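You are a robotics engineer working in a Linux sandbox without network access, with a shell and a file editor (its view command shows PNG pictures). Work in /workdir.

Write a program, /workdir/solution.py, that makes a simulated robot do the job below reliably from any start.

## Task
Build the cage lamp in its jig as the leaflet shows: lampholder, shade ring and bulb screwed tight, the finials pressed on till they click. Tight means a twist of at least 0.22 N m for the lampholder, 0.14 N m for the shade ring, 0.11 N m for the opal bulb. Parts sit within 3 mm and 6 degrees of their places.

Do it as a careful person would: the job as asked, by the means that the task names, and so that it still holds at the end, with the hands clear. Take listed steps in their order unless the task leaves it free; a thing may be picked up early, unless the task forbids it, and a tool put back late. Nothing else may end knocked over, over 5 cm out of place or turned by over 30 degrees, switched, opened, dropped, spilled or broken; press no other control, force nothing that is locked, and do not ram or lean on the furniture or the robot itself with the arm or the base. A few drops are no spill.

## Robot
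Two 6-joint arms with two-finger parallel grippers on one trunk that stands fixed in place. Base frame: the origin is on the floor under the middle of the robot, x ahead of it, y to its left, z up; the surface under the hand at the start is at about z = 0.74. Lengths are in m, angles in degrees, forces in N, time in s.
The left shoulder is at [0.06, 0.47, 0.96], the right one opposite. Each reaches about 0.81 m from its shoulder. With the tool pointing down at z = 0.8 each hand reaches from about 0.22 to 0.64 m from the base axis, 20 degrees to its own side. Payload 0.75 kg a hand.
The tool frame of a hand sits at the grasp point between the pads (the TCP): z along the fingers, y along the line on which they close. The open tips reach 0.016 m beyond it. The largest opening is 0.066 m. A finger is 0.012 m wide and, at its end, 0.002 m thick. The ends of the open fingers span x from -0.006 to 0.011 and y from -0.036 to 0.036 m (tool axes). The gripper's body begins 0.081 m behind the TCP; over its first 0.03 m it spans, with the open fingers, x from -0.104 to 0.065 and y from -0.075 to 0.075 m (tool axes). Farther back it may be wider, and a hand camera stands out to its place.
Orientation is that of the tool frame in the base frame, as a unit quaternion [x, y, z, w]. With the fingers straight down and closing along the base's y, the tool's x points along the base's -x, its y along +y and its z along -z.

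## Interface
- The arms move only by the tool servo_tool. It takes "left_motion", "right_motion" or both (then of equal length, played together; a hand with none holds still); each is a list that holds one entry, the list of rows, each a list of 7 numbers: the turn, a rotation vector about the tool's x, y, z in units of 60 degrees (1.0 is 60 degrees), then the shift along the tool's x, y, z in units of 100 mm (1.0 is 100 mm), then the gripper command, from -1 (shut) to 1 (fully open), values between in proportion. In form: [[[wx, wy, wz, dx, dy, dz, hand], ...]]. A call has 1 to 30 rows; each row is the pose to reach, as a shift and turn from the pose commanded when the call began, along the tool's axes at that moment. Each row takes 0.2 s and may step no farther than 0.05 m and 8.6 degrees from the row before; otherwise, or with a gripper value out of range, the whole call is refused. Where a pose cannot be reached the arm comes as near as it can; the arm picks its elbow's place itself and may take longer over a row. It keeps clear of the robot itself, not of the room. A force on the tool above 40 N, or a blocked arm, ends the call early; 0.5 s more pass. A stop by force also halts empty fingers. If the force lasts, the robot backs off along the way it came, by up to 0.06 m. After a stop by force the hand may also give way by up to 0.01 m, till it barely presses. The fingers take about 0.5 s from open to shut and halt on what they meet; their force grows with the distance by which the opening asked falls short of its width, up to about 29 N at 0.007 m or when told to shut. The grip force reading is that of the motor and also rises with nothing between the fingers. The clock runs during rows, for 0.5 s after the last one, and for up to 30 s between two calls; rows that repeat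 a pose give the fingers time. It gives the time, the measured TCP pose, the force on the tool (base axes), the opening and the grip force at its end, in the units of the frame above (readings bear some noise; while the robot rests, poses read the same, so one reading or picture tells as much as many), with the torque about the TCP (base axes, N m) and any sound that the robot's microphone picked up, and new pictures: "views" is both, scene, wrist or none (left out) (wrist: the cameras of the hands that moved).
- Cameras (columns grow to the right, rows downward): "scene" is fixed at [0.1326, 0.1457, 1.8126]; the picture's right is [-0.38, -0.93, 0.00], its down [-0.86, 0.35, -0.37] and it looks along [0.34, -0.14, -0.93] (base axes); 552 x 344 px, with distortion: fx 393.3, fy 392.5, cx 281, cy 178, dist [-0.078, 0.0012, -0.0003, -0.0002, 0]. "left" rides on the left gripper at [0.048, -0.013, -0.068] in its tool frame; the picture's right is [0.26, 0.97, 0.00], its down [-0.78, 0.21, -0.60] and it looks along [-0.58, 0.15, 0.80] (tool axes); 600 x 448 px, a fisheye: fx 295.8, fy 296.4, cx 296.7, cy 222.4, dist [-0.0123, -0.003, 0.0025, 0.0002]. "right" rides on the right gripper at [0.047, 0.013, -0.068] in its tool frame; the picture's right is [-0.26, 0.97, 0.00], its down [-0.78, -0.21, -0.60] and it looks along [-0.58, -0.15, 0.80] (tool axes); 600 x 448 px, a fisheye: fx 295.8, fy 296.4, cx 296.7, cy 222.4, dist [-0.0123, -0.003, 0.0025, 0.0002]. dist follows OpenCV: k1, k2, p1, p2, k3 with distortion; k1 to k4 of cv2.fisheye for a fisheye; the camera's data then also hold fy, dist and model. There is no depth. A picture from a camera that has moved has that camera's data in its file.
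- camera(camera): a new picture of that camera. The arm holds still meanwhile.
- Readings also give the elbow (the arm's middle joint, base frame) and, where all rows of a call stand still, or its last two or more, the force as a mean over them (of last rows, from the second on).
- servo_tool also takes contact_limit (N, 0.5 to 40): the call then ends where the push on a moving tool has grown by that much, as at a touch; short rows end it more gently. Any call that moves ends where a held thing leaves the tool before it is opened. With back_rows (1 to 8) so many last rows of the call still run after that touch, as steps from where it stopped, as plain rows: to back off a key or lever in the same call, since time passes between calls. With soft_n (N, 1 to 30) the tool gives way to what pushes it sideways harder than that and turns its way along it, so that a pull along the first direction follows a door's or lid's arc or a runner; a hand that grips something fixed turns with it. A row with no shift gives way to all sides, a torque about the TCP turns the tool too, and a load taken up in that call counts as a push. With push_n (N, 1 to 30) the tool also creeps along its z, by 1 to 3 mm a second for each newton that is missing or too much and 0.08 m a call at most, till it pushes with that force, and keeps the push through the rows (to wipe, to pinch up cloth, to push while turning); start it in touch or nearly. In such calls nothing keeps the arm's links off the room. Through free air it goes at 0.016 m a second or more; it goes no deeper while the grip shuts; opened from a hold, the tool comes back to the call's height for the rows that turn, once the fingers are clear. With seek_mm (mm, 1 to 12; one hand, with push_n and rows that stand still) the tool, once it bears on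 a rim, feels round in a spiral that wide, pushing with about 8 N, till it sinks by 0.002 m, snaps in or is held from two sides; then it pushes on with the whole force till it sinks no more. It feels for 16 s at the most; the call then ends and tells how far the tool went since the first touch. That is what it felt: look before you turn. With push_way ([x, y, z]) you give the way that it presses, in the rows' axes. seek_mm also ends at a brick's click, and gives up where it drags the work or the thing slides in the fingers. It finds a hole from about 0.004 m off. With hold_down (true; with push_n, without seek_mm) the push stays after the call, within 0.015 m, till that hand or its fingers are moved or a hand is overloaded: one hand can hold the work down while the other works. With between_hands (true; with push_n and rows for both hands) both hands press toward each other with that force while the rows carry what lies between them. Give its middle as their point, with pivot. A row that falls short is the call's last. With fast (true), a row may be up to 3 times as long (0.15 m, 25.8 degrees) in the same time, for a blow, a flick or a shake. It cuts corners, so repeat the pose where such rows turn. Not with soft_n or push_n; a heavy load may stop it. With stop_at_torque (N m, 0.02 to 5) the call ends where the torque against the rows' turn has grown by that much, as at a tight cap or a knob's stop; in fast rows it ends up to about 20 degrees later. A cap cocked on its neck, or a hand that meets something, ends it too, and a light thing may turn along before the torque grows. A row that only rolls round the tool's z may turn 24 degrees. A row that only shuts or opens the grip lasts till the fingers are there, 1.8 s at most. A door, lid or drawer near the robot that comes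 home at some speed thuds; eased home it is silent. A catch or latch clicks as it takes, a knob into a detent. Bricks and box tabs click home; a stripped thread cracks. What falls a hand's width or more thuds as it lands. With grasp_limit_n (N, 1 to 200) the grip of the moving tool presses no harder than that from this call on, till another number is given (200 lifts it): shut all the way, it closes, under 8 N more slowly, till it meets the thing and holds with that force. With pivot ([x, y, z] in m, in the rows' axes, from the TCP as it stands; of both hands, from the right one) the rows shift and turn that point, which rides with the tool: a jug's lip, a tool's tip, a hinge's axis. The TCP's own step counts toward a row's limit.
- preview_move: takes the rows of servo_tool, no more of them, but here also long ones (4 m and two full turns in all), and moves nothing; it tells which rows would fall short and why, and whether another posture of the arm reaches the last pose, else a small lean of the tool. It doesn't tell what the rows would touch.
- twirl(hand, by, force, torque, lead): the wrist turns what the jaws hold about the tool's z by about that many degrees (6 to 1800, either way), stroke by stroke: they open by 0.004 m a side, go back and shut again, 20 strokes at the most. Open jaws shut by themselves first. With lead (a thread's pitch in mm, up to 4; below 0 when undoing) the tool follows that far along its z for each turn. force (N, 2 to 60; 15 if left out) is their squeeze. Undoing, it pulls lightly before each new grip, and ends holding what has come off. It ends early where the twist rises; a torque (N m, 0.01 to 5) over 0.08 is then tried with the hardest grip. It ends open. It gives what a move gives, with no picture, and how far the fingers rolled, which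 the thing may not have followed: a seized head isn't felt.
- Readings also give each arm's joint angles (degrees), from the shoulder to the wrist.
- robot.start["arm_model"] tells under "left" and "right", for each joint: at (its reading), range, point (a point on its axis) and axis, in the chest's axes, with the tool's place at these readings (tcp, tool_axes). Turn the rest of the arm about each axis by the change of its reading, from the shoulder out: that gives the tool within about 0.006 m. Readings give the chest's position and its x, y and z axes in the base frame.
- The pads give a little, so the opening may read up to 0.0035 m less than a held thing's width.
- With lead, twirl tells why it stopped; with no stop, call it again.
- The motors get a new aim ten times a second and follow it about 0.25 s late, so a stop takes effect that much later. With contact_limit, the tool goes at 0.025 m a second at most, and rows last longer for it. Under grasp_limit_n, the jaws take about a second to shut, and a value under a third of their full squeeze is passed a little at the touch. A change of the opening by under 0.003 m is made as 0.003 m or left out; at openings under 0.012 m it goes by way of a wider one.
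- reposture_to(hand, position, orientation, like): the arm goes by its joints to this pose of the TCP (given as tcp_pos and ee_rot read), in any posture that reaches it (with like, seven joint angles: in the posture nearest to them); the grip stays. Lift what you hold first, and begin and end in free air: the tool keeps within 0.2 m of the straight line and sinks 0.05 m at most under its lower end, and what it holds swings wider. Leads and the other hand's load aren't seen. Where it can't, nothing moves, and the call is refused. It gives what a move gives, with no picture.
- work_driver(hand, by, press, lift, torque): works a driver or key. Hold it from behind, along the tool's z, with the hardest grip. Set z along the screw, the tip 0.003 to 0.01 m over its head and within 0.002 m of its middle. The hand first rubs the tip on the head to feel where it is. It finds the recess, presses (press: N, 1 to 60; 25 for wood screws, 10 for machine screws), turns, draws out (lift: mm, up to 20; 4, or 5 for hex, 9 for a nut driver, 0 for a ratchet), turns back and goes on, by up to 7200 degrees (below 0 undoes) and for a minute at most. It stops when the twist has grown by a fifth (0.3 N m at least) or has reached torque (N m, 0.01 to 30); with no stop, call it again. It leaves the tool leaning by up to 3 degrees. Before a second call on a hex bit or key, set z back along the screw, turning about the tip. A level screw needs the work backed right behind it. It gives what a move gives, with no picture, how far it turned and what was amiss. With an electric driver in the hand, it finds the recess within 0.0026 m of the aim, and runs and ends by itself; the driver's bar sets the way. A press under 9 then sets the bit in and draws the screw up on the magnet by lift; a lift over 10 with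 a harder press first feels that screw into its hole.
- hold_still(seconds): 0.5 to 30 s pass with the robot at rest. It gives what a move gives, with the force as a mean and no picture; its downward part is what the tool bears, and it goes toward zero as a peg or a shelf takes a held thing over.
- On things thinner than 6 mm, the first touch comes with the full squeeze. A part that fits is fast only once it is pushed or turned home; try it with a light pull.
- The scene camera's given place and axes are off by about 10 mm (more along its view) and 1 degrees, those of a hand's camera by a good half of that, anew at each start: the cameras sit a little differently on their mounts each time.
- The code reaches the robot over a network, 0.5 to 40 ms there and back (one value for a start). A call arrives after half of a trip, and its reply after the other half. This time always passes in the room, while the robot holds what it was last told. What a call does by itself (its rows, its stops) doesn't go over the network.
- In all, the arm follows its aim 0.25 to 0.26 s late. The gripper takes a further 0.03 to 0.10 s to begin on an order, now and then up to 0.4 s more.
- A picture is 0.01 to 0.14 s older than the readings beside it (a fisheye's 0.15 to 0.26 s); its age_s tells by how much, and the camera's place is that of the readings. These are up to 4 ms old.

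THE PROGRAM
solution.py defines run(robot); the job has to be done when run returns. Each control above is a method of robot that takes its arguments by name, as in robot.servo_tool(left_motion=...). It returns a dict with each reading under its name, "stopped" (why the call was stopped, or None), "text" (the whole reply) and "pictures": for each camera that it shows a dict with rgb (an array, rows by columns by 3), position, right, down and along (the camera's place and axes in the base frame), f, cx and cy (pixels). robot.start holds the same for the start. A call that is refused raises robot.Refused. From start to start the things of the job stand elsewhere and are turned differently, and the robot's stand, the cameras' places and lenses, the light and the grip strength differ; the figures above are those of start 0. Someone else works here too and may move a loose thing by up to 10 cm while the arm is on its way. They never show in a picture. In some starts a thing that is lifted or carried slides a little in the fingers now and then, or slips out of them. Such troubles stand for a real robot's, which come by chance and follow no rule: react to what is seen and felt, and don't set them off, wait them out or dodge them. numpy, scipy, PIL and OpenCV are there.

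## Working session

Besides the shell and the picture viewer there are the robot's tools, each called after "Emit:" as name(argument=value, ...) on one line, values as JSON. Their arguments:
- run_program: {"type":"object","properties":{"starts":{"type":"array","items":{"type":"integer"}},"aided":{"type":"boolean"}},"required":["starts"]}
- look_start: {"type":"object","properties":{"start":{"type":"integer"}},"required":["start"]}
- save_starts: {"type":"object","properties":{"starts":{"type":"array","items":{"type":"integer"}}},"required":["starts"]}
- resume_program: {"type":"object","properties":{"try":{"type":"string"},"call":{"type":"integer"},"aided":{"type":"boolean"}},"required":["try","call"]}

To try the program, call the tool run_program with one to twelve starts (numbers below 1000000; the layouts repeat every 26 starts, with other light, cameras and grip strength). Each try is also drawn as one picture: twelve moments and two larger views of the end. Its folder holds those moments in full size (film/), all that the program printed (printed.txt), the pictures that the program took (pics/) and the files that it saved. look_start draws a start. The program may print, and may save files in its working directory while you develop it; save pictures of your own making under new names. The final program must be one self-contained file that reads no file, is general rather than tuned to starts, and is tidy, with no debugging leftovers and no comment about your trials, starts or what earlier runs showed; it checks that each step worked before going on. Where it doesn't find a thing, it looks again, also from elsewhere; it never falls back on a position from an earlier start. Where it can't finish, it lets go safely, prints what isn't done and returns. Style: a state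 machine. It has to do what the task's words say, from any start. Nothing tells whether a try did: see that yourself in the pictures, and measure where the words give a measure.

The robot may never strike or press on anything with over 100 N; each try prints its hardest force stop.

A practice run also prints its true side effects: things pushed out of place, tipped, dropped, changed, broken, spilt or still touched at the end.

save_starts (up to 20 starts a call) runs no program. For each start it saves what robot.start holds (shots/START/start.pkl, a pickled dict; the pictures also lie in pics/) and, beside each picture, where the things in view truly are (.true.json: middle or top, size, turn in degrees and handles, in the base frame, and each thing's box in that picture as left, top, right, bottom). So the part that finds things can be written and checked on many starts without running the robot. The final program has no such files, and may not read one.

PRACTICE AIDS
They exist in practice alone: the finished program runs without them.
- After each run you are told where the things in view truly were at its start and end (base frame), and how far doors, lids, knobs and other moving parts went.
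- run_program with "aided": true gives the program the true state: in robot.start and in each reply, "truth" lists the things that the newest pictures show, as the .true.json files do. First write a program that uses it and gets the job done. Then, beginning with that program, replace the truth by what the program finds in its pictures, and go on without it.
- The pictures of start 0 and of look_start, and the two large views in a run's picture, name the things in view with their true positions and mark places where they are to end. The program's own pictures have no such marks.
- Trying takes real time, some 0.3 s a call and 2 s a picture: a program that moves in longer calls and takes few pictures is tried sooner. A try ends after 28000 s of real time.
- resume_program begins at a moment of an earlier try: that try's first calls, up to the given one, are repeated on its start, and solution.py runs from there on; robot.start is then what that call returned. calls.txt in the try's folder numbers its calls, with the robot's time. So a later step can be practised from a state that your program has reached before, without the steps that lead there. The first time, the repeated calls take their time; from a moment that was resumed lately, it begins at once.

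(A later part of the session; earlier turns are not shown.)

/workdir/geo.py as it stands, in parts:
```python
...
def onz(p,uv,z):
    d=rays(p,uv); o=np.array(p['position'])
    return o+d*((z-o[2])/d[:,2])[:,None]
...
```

```bash
cd /workdir; python3 -c "
from geo import *
s=pickle.load(open('shots/0/start.pkl','rb'))
p=s['pictures']['scene']
print(onz(p,np.array([[880,355],[1247,240],[815,212]])/3,0.74))
print(onz(p,np.array([[822,65]])/3,0.95),onz(p,np.array([[822,65]])/3,0.98))
print(onz(p,np.array([[148,404],[1570,490],[1255,38],[560,975]])/3,0.74))
"
mkdir -p exp; cat > exp/base.py <<'E'
import numpy as np, pickle, time
from scipy.spatial.transform import Rotation as Rot
R0=np.diag([-1.,1,-1])
def ori(yaw,lean=0,roll=0):
    return Rot.from_euler('ZY',[yaw,-lean],degrees=True).as_matrix()@R0@Rot.from_euler('z',roll,degrees=True).as_matrix()
LOG=[]
class Arm:
    def __init__(s,robot,side):
        s.r=robot; s.side=side; s.last=robot.start; s.sync(); s.g=1.0
    def meas(s):
        return Rot.from_quat(s.last[s.side+'_ee_rot']).as_matrix(),np.array(s.last[s.side+'_tcp_pos'])
    def sync(s): s.R,s.p=s.meas()
    def rows(s,R,p,g,step=0.04,ang=8):
        w=Rot.from_matrix(s.R.T@R).as_rotvec(degrees=True); d=s.R.T@(p-s.p)
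        n=int(max(1,np.ceil(np.linalg.norm(d)/step),np.ceil(np.linalg.norm(w)/ang)))
        return [list(w*k/n/60)+list(d*k/n/0.1)+[g] for k in range(1,n+1)]
    def move(s,R,p,g=None,hold=1,step=0.04,tag='',**kw):
        g=s.g if g is None else g; p=np.array(p,float)
        R=s.R if R is None else R
        rows=s.rows(R,p,g,step); rows+= [rows[-1]]*hold
        if len(rows)>30:
            w=Rot.from_matrix(s.R.T@R).as_rotvec()
            s.move(s.R@Rot.from_rotvec(w/2).as_matrix(),(s.p+p)/2,g,0,step)
            return s.move(R,p,g,hold,step,tag,**kw)
        o=s.r.servo_tool(**{s.side+'_motion':[[[float(x) for x in r] for r in rows]]},**kw)
        s.last=o; s.R,s.p,s.g=R,p,g
        if o['stopped']: print('STOPPED',o['stopped']); s.sync()
        LOG.append(dict(o,side=s.side,cmdR=R,cmdp=p,tag=tag))
        Rm,pm=s.meas()
        print(tag,s.side,'t',o['time_s'],'cmd',p.round(3),'err mm',((pm-p)*1e3).round(1),'deg',Rot.from_matrix(Rm@R.T).as_rotvec(degrees=True).round(1),'q',o[s.side+'_joint angles'],'F',o[s.side+'_ft_force'])
        return o
    def snap(s,tag=''):
        o=s.r.camera(camera=s.side); LOG.append(dict(o,side=s.side,tag=tag,snap=True)); return o
def dump(): pickle.dump(LOG,open('log.pkl','wb'))
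E
cat > exp/e1.py <<'E'
def run(robot):
    print([a for a in dir(robot) if not a.startswith('_')])
    r=Arm(robot,'right'); l=Arm(robot,'left')
    try:
        o=l.move(ori(-30),[0.30,0.35,1.08],views='wrist'); print(o['text']); print(o.keys())
        o=r.snap(); print(o['text']); print(o.keys())
        o=robot.preview_move(right_motion=[[[0,0,0,-4.,0,0,1]]]); print(o)
        r.move(ori(0,30),[0.50,-0.30,1.0])
        for y in (-0.22,-0.34,-0.44):
            for z,x in ((0.94,0.67),(0.87,0.655)):
                r.move(ori(8,30),[x,y,z],hold=3,views='wrist',tag='leaf')
            r.move(ori(8,30),[0.66,y,0.95])
        r.move(ori(0,0),[0.45,-0.3,0.95])
        for p,yaw,lean in [((0.53,-0.25,0.87),0,20),((0.53,-0.35,0.85),0,20),((0.52,-0.44,0.83),0,10),((0.43,-0.40,0.85),0,-20),((0.28,-0.35,0.83),20,-10),((0.33,-0.15,0.82),40,-10),((0.43,-0.19,0.84),40,0),((0.45,-0.08,0.82),45,0),((0.47,-0.06,0.83),45,-10),((0.55,-0.07,0.84),45,25),((0.47,0.02,0.86),70,40),((0.36,0.05,0.83),60,10)]:
            r.move(ori(yaw,lean),p,hold=3,views='wrist',tag='look')
        r.move(ori(30),[0.35,-0.3,1.0])
        for p,yaw,lean in [((0.42,0.45,0.98),-30,10),((0.50,0.47,0.90),-90,40),((0.42,0.33,0.88),0,30),((0.40,0.2,0.84),-20,10),((0.33,0.12,0.79),-40,0)]:
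            l.move(ori(yaw,lean),p,hold=3,views='wrist',tag='look')
    finally: dump()
E
cat exp/base.py exp/e1.py > solution.py
```

```text
[[ 0.70171819 -0.12772714  0.74      ]
 [ 0.68577598 -0.56156718  0.74      ]
 [ 0.89710122 -0.132119    0.74      ]]
[[ 0.90466562 -0.1471026   0.95      ]] [[ 0.87781428 -0.13691934  0.98      ]]
[[ 0.94334278  0.60821123  0.74      ]
 [ 0.29301919 -0.72572079  0.74      ]
 [ 0.94199501 -0.72321009  0.74      ]
 [ 0.24093573  0.36537076  0.74      ]]
```

Emit:
run_program(starts=[0])

```text
start 0: the program ran to its end; ended at 58 s after 32 calls; force stops 0; side effects: none; picture: runs/003_start0/film.png
truly, at the start (base frame, m): cord grip middle [0.575, -0.245, 0.793], turned -90.0 degrees; lamp collar middle [0.352, -0.149, 0.748], turned -90.0 degrees; slotted hub middle [0.595, -0.029, 0.76], turned -97.0 degrees; brass sleeve middle [0.465, -0.171, 0.765], turned 20.0 degrees; cage rib middle [0.523, 0.365, 0.847], turned 0.0 degrees; cage rib middle [0.523, 0.315, 0.847], turned 0.0 degrees; cage rib middle [0.523, 0.265, 0.847], turned 0.0 degrees; cage rib middle [0.523, 0.215, 0.847], turned 0.0 degrees; cage rib middle [0.523, 0.165, 0.847], turned 0.0 degrees; cage rib middle [0.523, 0.115, 0.847], turned 0.0 degrees; cage hoop middle [0.436, -0.397, 0.754], turned -88.0 degrees; lampholder middle [0.574, -0.31, 0.792], turned -89.0 degrees; shade ring middle [0.574, -0.382, 0.77], turned -95.0 degrees; opal bulb middle [0.284, -0.355, 0.762], turned 76.0 degrees; brass finial middle [0.34, 0.111, 0.748], turned 136.0 degrees; brass finial middle [0.465, 0.426, 0.748], turned 118.0 degrees
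truly, at the end (base frame, m): cord grip middle [0.575, -0.245, 0.793], turned -90.0 degrees; lamp collar middle [0.352, -0.149, 0.748], turned -90.0 degrees; slotted hub middle [0.595, -0.029, 0.76], turned -97.0 degrees; brass sleeve middle [0.419, -0.236, 0.765], turned 19.0 degrees; cage rib middle [0.523, 0.365, 0.847], turned 0.0 degrees; cage rib middle [0.523, 0.315, 0.847], turned 0.0 degrees; cage rib middle [0.523, 0.265, 0.847], turned 0.0 degrees; cage rib middle [0.523, 0.215, 0.847], turned 0.0 degrees; cage rib middle [0.523, 0.165, 0.847], turned 0.0 degrees; cage rib middle [0.523, 0.115, 0.847], turned 0.0 degrees; cage hoop middle [0.436, -0.397, 0.754], turned -88.0 degrees; lampholder middle [0.574, -0.31, 0.792], turned -89.0 degrees; shade ring middle [0.574, -0.382, 0.77], turned -95.0 degrees; opal bulb middle [0.284, -0.355, 0.762], turned 76.0 degrees; brass finial middle [0.34, 0.111, 0.748], turned 136.0 degrees; brass finial middle [0.465, 0.426, 0.748], turned 118.0 degrees
  0.85] err mm [-2.2  1.9 -8. ] deg [ 0.2  1.2 -0.1] q [16.7, 24.6, 0.0, 101.4, -8.6, 36.2, 23.0] F [10.2, 3.8, -3.2]
look right t 25.8 cmd [ 0.52 -0.44  0.83] err mm [-3.6  2.8 -1.3] deg [0.7 0.2 0.2] q [4.1, 25.6, 0.0, 101.1, 0.0, 43.5, 4.0] F [-9.7, -1.2, -0.1]
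look right t 27.8 cmd [ 0.43 -0.4   0.85] err mm [-1.4  0.7 -0.7] deg [ 0.7  0.1 -0. ] q [8.9, 27.3, 0.0, 95.5, 3.8, 77.1, 7.2] F [-9.4, -2.2, 1.0]
look right t 29.7 cmd [ 0.28 -0.35  0.83] err mm [ 1.5  2.  -0.6] deg [ 0.6  0.6 -0.3] q [27.2, 6.0, 0.0, 132.9, 2.7, 51.3, 5.4] F [5.9, 3.1, -2.6]
look right t 32.0 cmd [ 0.33 -0.15  0.82] err mm [-0.1 -0.5  1.7] deg [ 0.5 -0.2 -0.2] q [49.0, 30.4, 0.0, 94.1, 2.0, 64.9, 8.2] F [-6.5, -6.6, 0.1]
look right t 33.8 cmd [ 0.43 -0.19  0.84] err mm [-3.3 -1.4 -2.3] deg [-0.4  0.7 -0.3] q [37.2, 30.6, 0.0, 89.5, 0.2, 60.7, -2.7] F [-4.4, -2.6, -1.2]
look right t 35.5 cmd [ 0.45 -0.08  0.82] err mm [-1.8  1.2  1.1] deg [ 0.1 -0.1  0.3] q [45.2, 48.8, 0.0, 59.0, 0.2, 72.0, -0.2] F [-11.4, -10.8, 0.4]
look right t 36.5 cmd [ 0.47 -0.06  0.83] err mm [-7.2 -4.2 -5.8] deg [ 1.  -0.9  0. ] q [45.2, 69.8, 0.0, 17.6, 0.1, 101.2, 0.0] F [-2.3, -3.5, 0.5]
look right t 38.7 cmd [ 0.55 -0.07  0.84] err mm [ -6.5  -5.3 -14.4] deg [ 0.7 -0.1  0.1] q [38.2, 47.3, 0.0, 64.9, 4.9, 42.5, -9.7] F [14.5, 10.2, -3.4]
look right t 40.6 cmd [0.47 0.02 0.86] err mm [ -7.2  -5.4 -13.5] deg [ 0.7 -0.6 -0. ] q [45.4, 42.2, 0.0, 76.6, 35.7, 27.5, -51.8] F [10.8, 10.2, -4.6]
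look right t 42.5 cmd [0.36 0.05 0.83] err mm [-7.5 -5.1 -1. ] deg [ 1.4 -1.7  0.3] q [60.7, 48.6, 0.0, 58.8, -0.9, 60.7, 0.7] F [-8.4, -14.9, 1.0]
 right t 45.3 cmd [ 0.35 -0.3   1.  ] err mm [ -8.4  -7.1 -14.9] deg [ 1.9 -1.6  0.3] q [29.6, -6.0, 0.0, 111.4, 0.9, 72.2, -0.9] F [7.4, 4.6, -0.1]
look left t 47.4 cmd [0.42 0.45 0.98] err mm [-1.8 -0.8  2.2] deg [-0.7 -0.   0. ] q [0.2, -3.7, 0.0, 110.1, 6.1, 65.0, -32.0] F [-2.0, 1.1, 1.2]
look left t 50.4 cmd [0.5  0.47 0.9 ] err mm [-3.7 -2.8 -1.7] deg [-0.7  0.4  0.2] q [-16.2, 28.0, 0.0, 91.3, 39.7, 77.8, -120.6] F [-10.0, -4.4, 0.0]
look left t 53.9 cmd [0.42 0.33 0.88] err mm [-3.1  1.1  0.8] deg [-0.5  0.1 -0. ] q [28.1, 2.3, 0.0, 130.4, -34.0, 24.1, 56.7] F [-5.2, 3.7, 0.1]
look left t 55.8 cmd [0.4  0.2  0.84] err mm [-1.6  0.6  1.3] deg [-0.2  0.   0.2] q [40.0, 20.5, 0.0, 106.9, -4.7, 43.2, 23.4] F [-6.9, 4.8, 1.6]
look left t 57.6 cmd [0.33 0.12 0.79] err mm [-1.4  0.4  1.9] deg [0.  0.  0.1] q [52.5, 32.1, 0.0, 97.5, 0.0, 50.5, 12.6] F [-5.7, 6.7, 2.1]
```

```bash
cd /workdir; ls runs/003_start0 runs/003_start0/pics | head -80; head -c 4500 runs/003_start0/printed.txt
```

```text
runs/003_start0:
calls.txt
film
film.png
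log.pkl
pics
printed.txt
solution.py

runs/003_start0/pics:
000_left.json
000_left.png
000_right.json
000_right.png
000_scene.json
000_scene.png
001_left.json
001_left.png
002_right.json
002_right.png
005_right.json
005_right.png
007_right.json
007_right.png
009_right.json
009_right.png
010_right.json
010_right.png
013_right.json
013_right.png
014_right.json
014_right.png
018_right.json
018_right.png
019_right.json
019_right.png
021_right.json
021_right.png
022_right.json
022_right.png
023_right.json
023_right.png
025_right.json
025_right.png
026_right.json
026_right.png
027_right.json
027_right.png
029_right.json
029_right.png
030_right.json
030_right.png
031_right.json
031_right.png
033_right.json
033_right.png
035_left.json
035_left.png
037_left.json
037_left.png
038_left.json
038_left.png
040_left.json
040_left.png
041_left.json
041_left.png
['Refused', 'start']
 left t 1.7 cmd [0.3  0.35 1.08] err mm [ 0.6 -1.2  0.2] deg [-0.2  0.2  0.2] q [26.5, -16.8, 0.0, 103.8, 0.3, 93.2, -3.3] F [7.7, -4.5, 4.0]
time_s: 1.7
left_tcp_pos: [0.3006, 0.3488, 1.0802]
left_ee_rot: [0.257, 0.966, -0.002, -0.001]
left_ft_force: [7.7, -4.5, 4.0]
left_torque: [0.08, -0.09, 0.04]
left_width: 0.0659
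left_gripper_force: 0.1
left_joint angles: [26.5, -16.8, 0.0, 103.8, 0.3, 93.2, -3.3]
left_elbow: [0.0341, 0.4831, 1.2638]
right_tcp_pos: [0.3385, -0.0982, 0.9939]
right_ee_rot: [-0.002, 1.0, -0.008, -0.004]
right_ft_force: [-0.3, -1.4, -0.5]
right_torque: [0.24, -0.09, 0.02]
right_width: 0.0659
right_gripper_force: 0.0
right_joint angles: [53.2, 22.3, 0.0, 71.8, -0.1, 87.0, 53.0]
right_elbow: [0.161, -0.3349, 1.2152]
left joints allow a turn about the tool's z of: [170.0, -170.0]
chest position: [-0.0, -0.0002, 0.9599]
chest axes: [[1.0, 0.0, 0.0], [0.0, 1.0, 0.0], [0.0, 0.0, 1.0]]
dict_keys(['stopped', 'text', 'time_s', 'left_tcp_pos', 'left_ee_rot', 'left_ft_force', 'left_torque', 'left_width', 'left_gripper_force', 'left_joint angles', 'left_elbow', 'right_tcp_pos', 'right_ee_rot', 'right_ft_force', 'right_torque', 'right_width', 'right_gripper_force', 'right_joint angles', 'right_elbow', "left joints allow a turn about the tool's z of", 'chest position', 'chest axes', 'pictures'])
taken
dict_keys(['stopped', 'text', 'taken', 'pictures'])
{'stopped': None, 'text': 'right hand would fall short: row 1 (row 1: the arm is stretched; short by 0.266 m and 0.0 degrees; no clear posture reaches the last pose from here)', 'right hand would fall short': 'row 1 (row 1: the arm is stretched; short by 0.266 m and 0.0 degrees; no clear posture reaches the last pose from here)', 'pictures': {}}
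 right t 3.9 cmd [ 0.5 -0.3  1. ] err mm [ 1.1  1.9 -4.5] deg [ 0.1  1.  -0.2] q [26.5, 7.1, 0.0, 98.4, -16.6, 49.4, 34.8] F [8.9, 5.4, 0.8]
leaf right t 6.0 cmd [ 0.67 -0.22  0.94] err mm [-2.6  1.6 -1.4] deg [0.5 0.2 0.1] q [24.9, 47.5, 0.0, 43.9, -9.1, 60.1, 19.4] F [-18.5, -8.6, -2.6]
leaf right t 7.6 cmd [ 0.655 -0.22   0.87 ] err mm [-1.  -0.2 -2.7] deg [ 0.5  0.5 -0.1] q [25.3, 47.0, 0.0, 58.5, -11.1, 46.5, 23.1] F [8.0, 3.2, 1.4]
 right t 8.9 cmd [ 0.66 -0.22  0.95] err mm [ -3.2   0.4 -22. ] deg [-0.2  1.8 -0.1] q [25.3, 46.1, 0.0, 48.0, -9.4, 59.3, 20.2] F [-1.3, 0.6, -5.4]
leaf right t 10.8 cmd [ 0.67 -0.34  0.94] err mm [ -0.5  -0.2 -16.1] deg [ 0.4  1.6 -0.3] q [12.6, 38.6, 0.0, 62.6, -2.3, 50.4, 6.0] F [18.0, 3.9, -0.7]
leaf right t 12.4 cmd [ 0.655 -0.34   0.87 ] err mm [0.  1.7 0.9] deg [ 0.8  0.1 -0.1] q [13.1, 38.3, 0.0, 74.2, -3.0, 37.6, 7.2] F [5.5, 0.6, 2.2]
 right t 13.7 cmd [ 0.66 -0.34  0.95] err mm [ -3.3   1.8 -19.7] deg [ 0.2  1.8 -0.1] q [13.1, 35.7, 0.0, 66.3, -2.5, 49.9, 6.3] F [-0.1, 0.7, -6.6]
leaf right t 15.4 cmd [ 0.67 -0.44  0.94] err mm [ -0.7  -0.9 -11.2] deg [ 0.7  1.3 -0.2] q [1.5, 35.2, 0.0, 67.7, 5.1, 48.5, -8.5] F [10.9, 0.2, 0.4]
leaf right t 17.0 cmd [ 0.655 -0.44   0.87 ] err mm [0.4 0.  2.5] deg [ 0.8 -0.1 -0.2] q [1.6, 35.6, 0.0, 78.7, 6.4, 35.9, -10.3] F [3.3, -0.1, 4.5]
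 right t 18.3 cmd [ 0.66 -0.44  0.95] err mm [ -3.4   0.9 -20.5] deg [0.9 2.  0. ] q [1.6, 33.0, 0.0, 71.1, 5.4, 48.2, -8.7] F [0.1, -0.4, -5.2]
 right t 20.4 cmd [ 0.45 -0.3   0.95] err mm [ 2.5  0.3 -5. ] deg [0.3 0.5 0. ] q [23.2, 16.3, 0.0, 90.5, 0.6, 73.4, 22.9] F [11.4, 3.5, -1.4]
look right t 22.4 cmd [ 0.53 -0.25  0.87] err mm [-3.7 -0.9 -0.2] deg [ 0.2  0.8 -0.2] q [28.6, 27.5, 0.0, 90.4, -12.5, 45.8, 36.2] F [-7.0, -5.1, 0.7]
look right t 24.1 cmd [ 0.53 -0.35  0.85] err mm [-2.2  1.9 -8. ] deg [ 0.2  1.2 -0.1] q [16.7, 24.6, 0.0, 101.4, -8.6, 36.2, 23.0] F [10.2, 3.8, -3.2]
look right t 25.8 cmd [ 0.52 -0.44  0.83] err mm [-3.6  2.8 -1.3] deg [0.7 0.2 0.2] q [4.1, 25.6, 0.0, 101.1, 0.0, 43.5, 4.0] F [-9.7, -1.2, -0.1]
look right t 27.8 cmd [ 0.43 -0.4   0.85] err mm [-1.4  0.7 -0.7] deg [ 0.7  0.1 -0. ] q [8.9, 27.3, 0.0, 95.5, 3.8, 77.1, 7.2] F [-9.4, -2.2, 1.0]
look right t 29.7 cmd [ 0.28 -0.35  0.83] err mm [ 1.5  2.  -0.6] deg [ 0.6  0.6 -0.3] q [27.2, 6.0, 0.0, 132.9, 2.7, 51.3, 5.4] F [5.9, 3.1, -2.6]
look right t 32.0 cmd [ 0.33 -0.15  0.82] err mm [-0.1 -0.5  1.7] deg [ 0.5 -0.2 -0.2] q [49.0, 30.4, 0.0, 94.1, 2.0, 64.9, 8.2] F [-6.5, -6.6, 0.1]
look right t 33.8 cmd [ 0.43 -0.19  0.84] err mm [-3.3 -1.4 -2.3] deg [-0.4  0.7 -0.3] q [37.2, 30.6, 0.0, 89.5, 0.2, 60.7, -2.7] F [-4.4, -2.6, -1.2]
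look right t 35.5 cmd [ 0.45 -0.08  0.82] err mm [-1.8  1.2  1.1] deg [ 0.1
```

```bash
cd /workdir; cat > mont.py <<'E'
import sys,cv2,numpy as np
# usage: mont.py out cols scale rot files...
out,cols,sc,rot=sys.argv[1],int(sys.argv[2]),float(sys.argv[3]),int(sys.argv[4])
ims=[]
for f in sys.argv[5:]:
    im=cv2.imread(f)
    if rot: im=cv2.rotate(im,cv2.ROTATE_180)
    im=cv2.resize(im,(int(600*sc),int(448*sc)),interpolation=cv2.INTER_CUBIC if sc>1 else cv2.INTER_AREA)
    cv2.putText(im,f.split('/')[-1][:-4],(4,16),0,0.55,(0,255,0),2); ims.append(im)
while len(ims)%cols: ims.append(ims[0]*0)
cv2.imwrite(out,np.vstack([np.hstack(ims[i:i+cols]) for i in range(0,len(ims),cols)]))
E
P=runs/003_start0/pics; python3 mont.py v/a.png 3 1.1 1 $P/005_right.png $P/009_right.png $P/013_right.png $P/007_right.png $P/010_right.png $P/014_right.png
```

```text
(no output)
```

View /workdir/v/a.png

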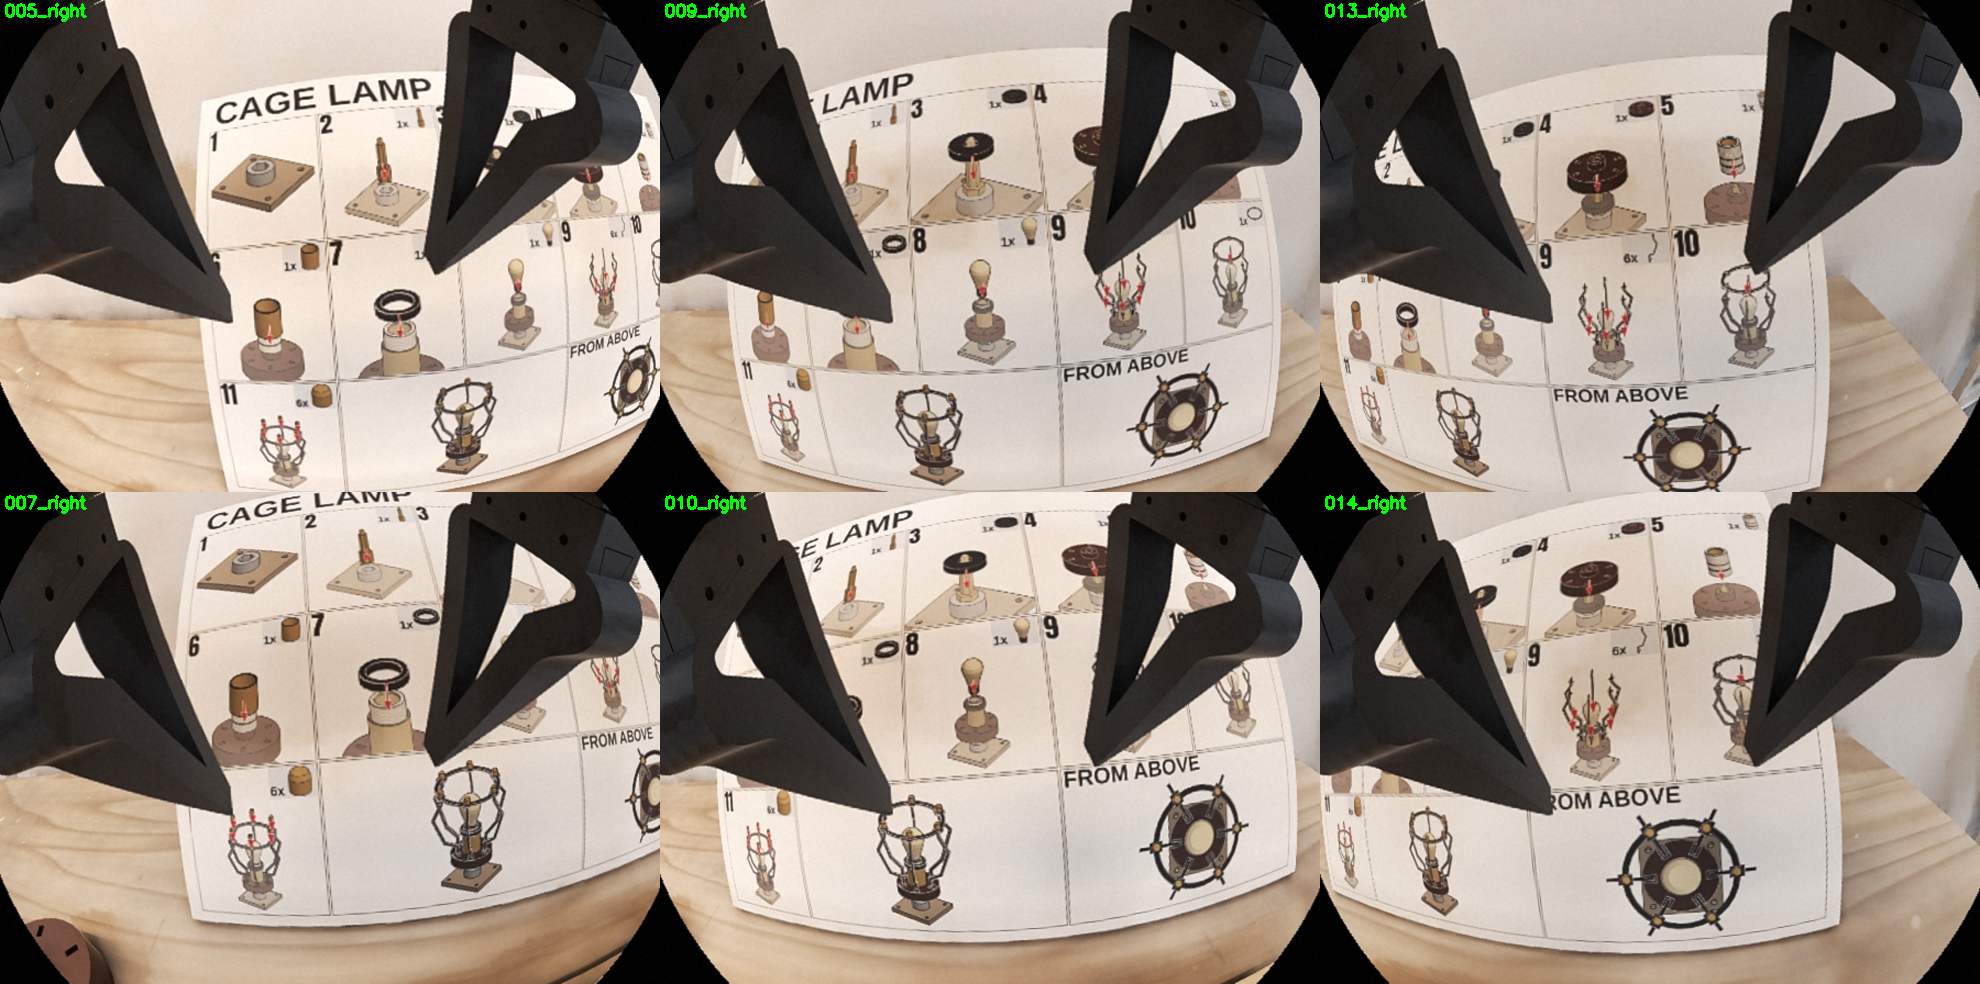

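```bash
cd /workdir; P=runs/003_start0/pics; python3 mont.py v/a.png 3 1.1 1 $P/018_right.png $P/019_right.png $P/021_right.png $P/022_right.png $P/023_right.png $P/025_right.png $P/026_right.png $P/027_right.png $P/029_right.png;  python3 mont.py v/b.png 3 1.1 1 $P/030_right.png $P/031_right.png $P/033_right.png $P/035_left.png $P/037_left.png $P/038_left.png $P/040_left.png $P/041_left.png
```

```text
(no output)
```

View /workdir/v/a.png

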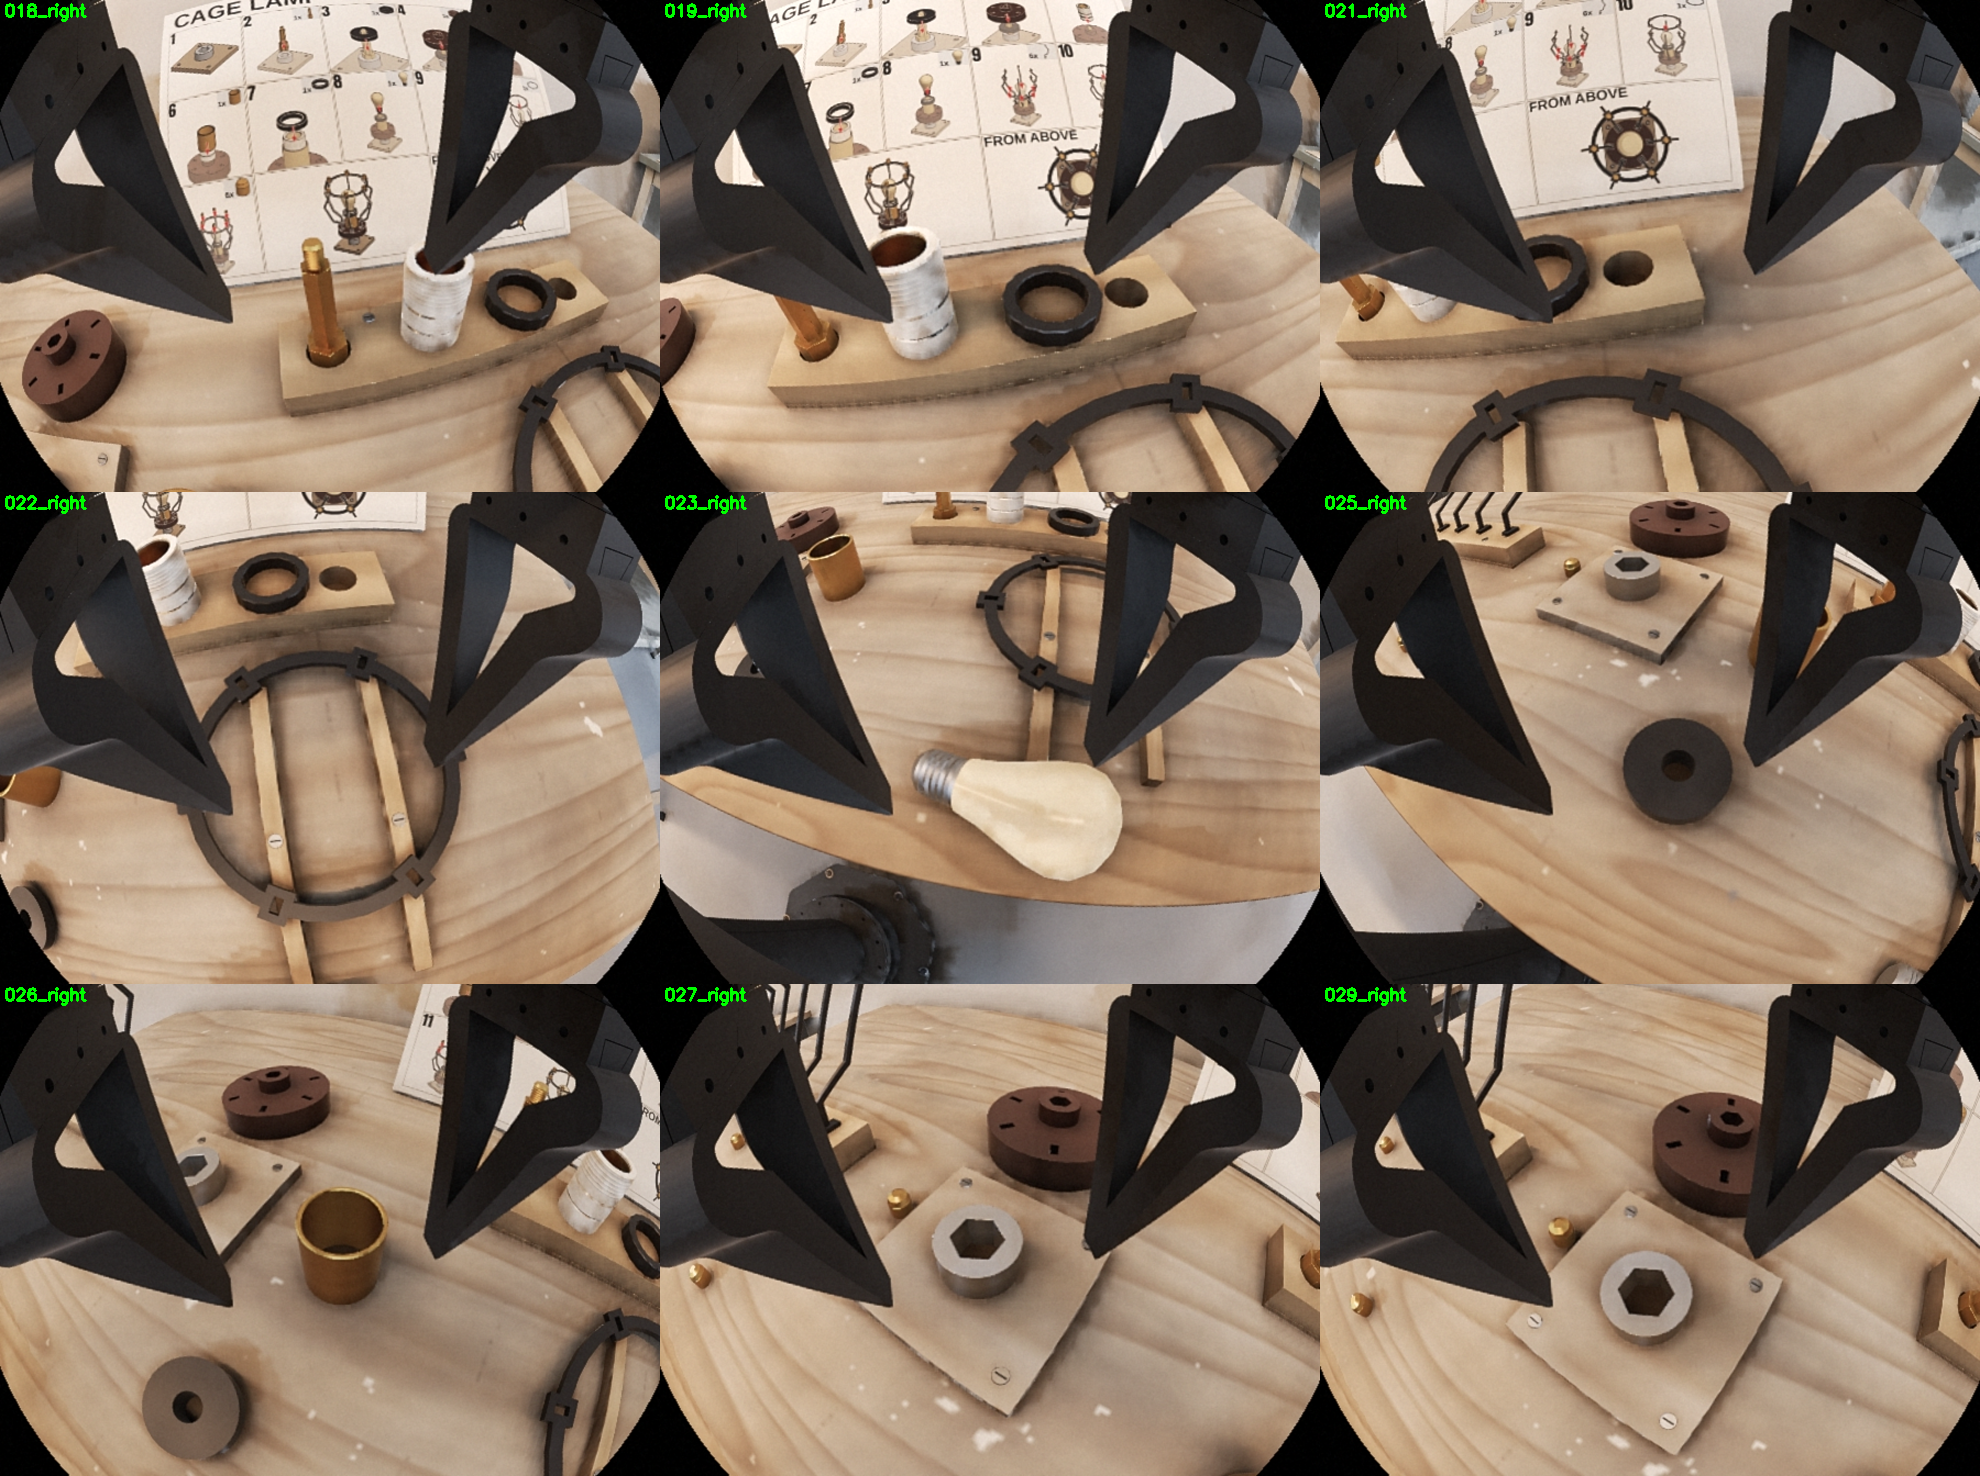

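View /workdir/v/b.png

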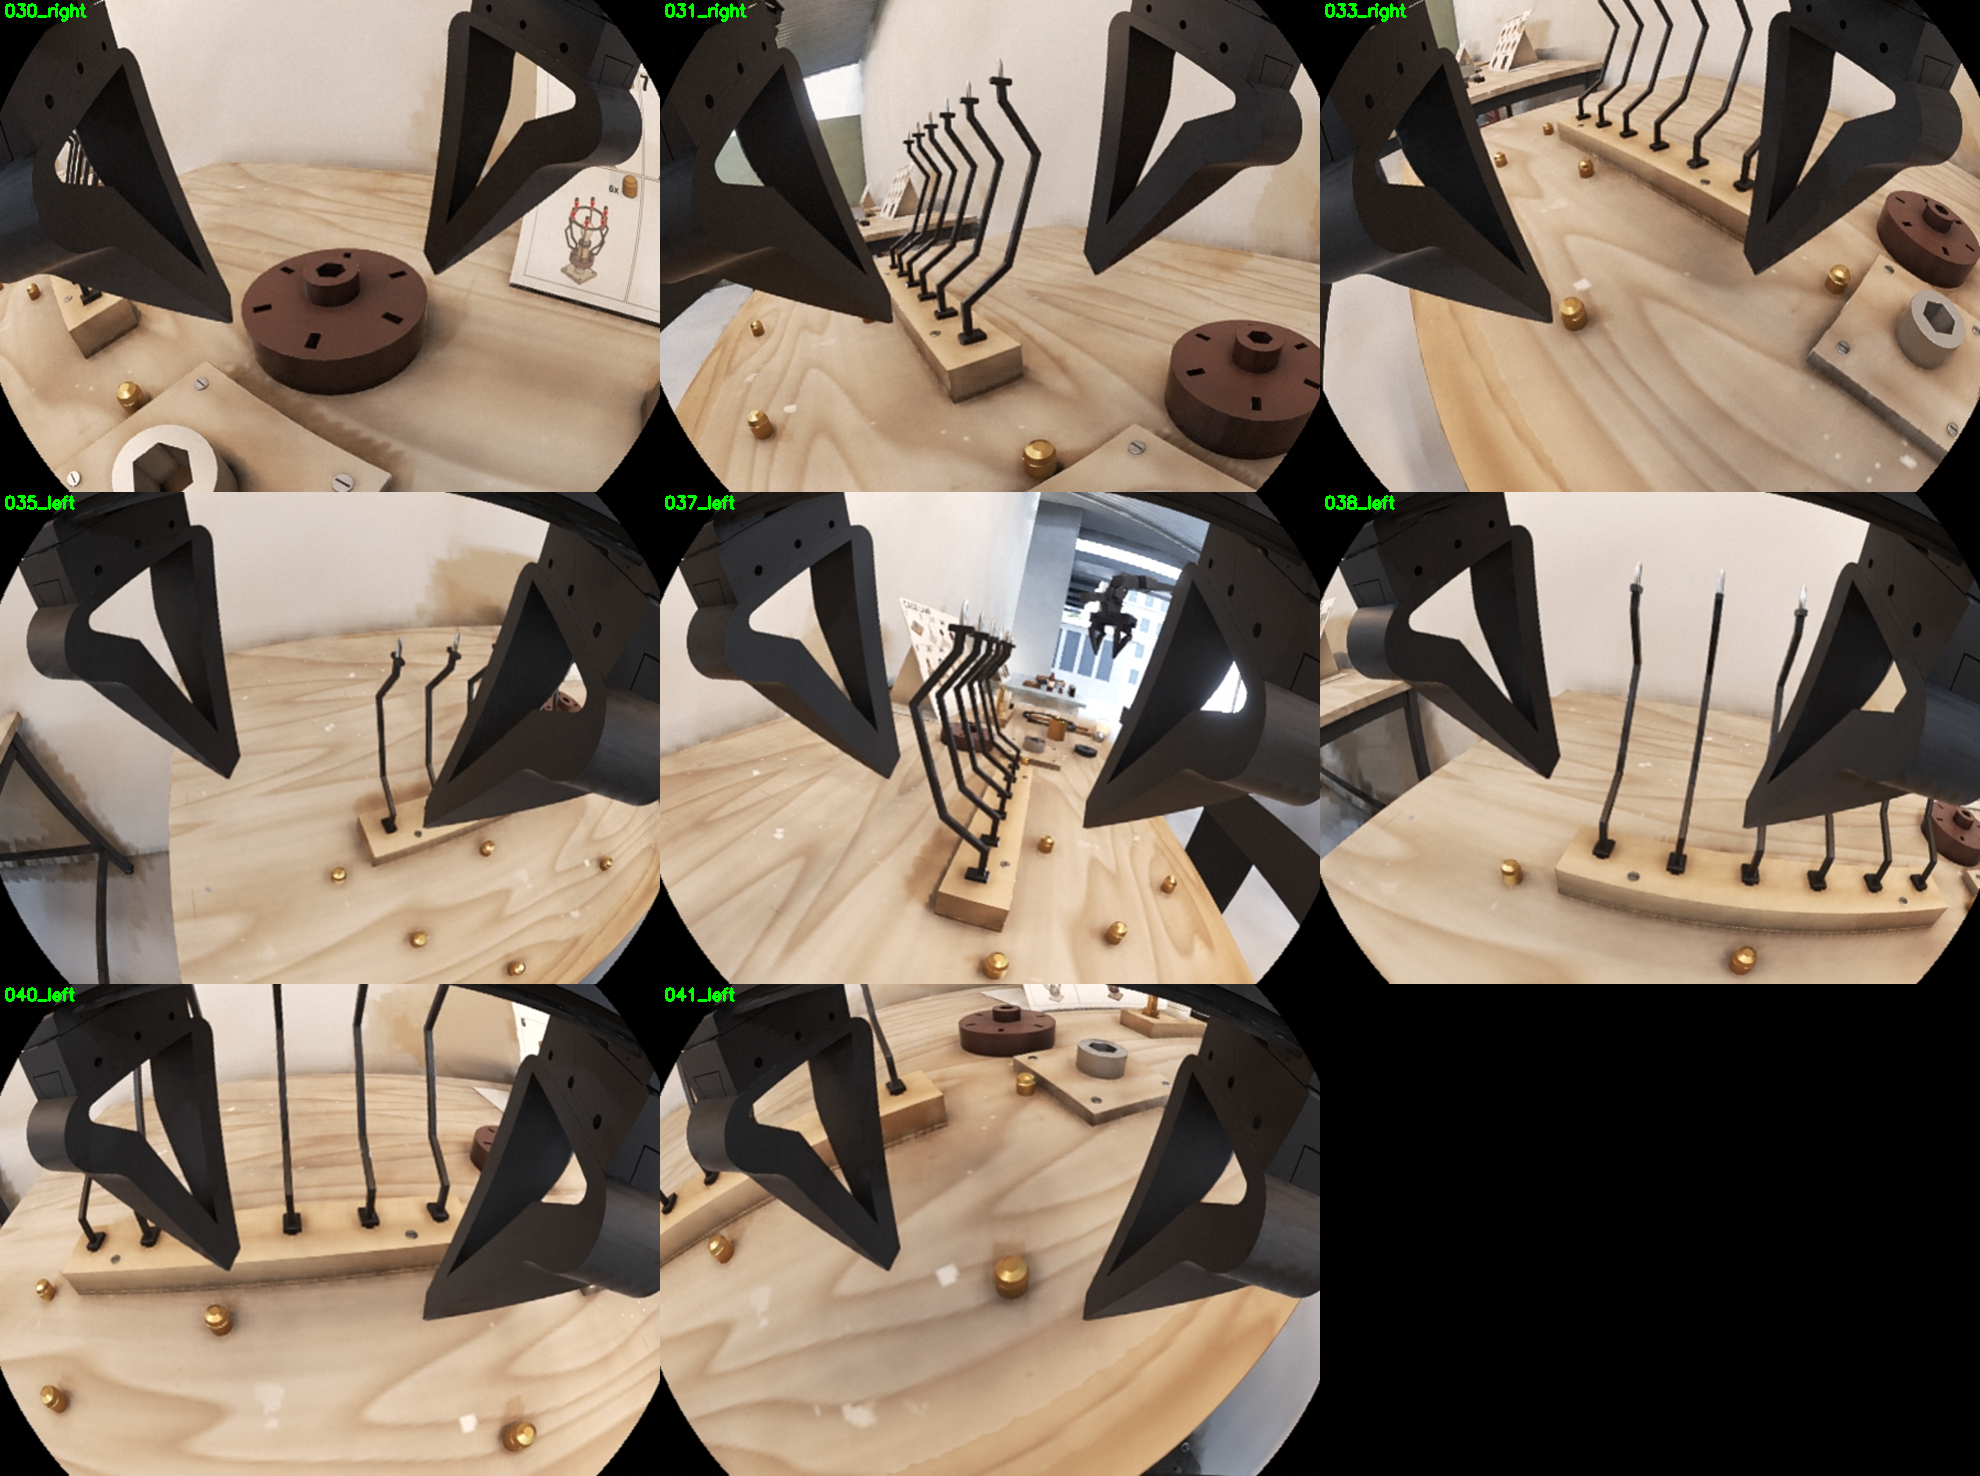

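```bash
cd /workdir; cat > crop.py <<'E'
import sys,cv2,numpy as np
# usage: crop.py out cols size file:cx:cy:half[:gamma] ...   (coords in 180-rotated picture, orig pixel scale)
out,cols,size=sys.argv[1],int(sys.argv[2]),int(sys.argv[3])
ims=[]
for a in sys.argv[4:]:
    a=a.split(':'); im=cv2.rotate(cv2.imread(a[0]),cv2.ROTATE_180); cx,cy,h=map(float,a[1:4]); g=float(a[4]) if len(a)>4 else 1
    s=size/(2*h); M=np.array([[s,0,size/2-s*cx],[0,s,size/2-s*cy]])
    im=cv2.warpAffine(im,M,(size,size),flags=cv2.INTER_CUBIC)
    im=(255*(im/255.)**g).astype(np.uint8)
    ims.append(im)
while len(ims)%cols: ims.append(ims[0]*0)
cv2.imwrite(out,np.vstack([np.hstack(ims[i:i+cols]) for i in range(0,len(ims),cols)]))
E
P=runs/003_start0/pics; python3 crop.py v/a.png 4 450 $P/010_right.png:230:330:70:0.7 $P/014_right.png:330:345:70:0.7 $P/014_right.png:250:195:65 $P/013_right.png:365:165:50 $P/031_right.png:310:100:55:0.6 $P/031_right.png:290:285:50:0.6 $P/018_right.png:295:275:70 $P/019_right.png:230:265:70 $P/019_right.png:375:270:70:0.6 $P/021_right.png:305:360:40:0.6 $P/030_right.png:305:290:95:0.6 $P/041_left.png:320:268:30
```

```text
(no output)
```

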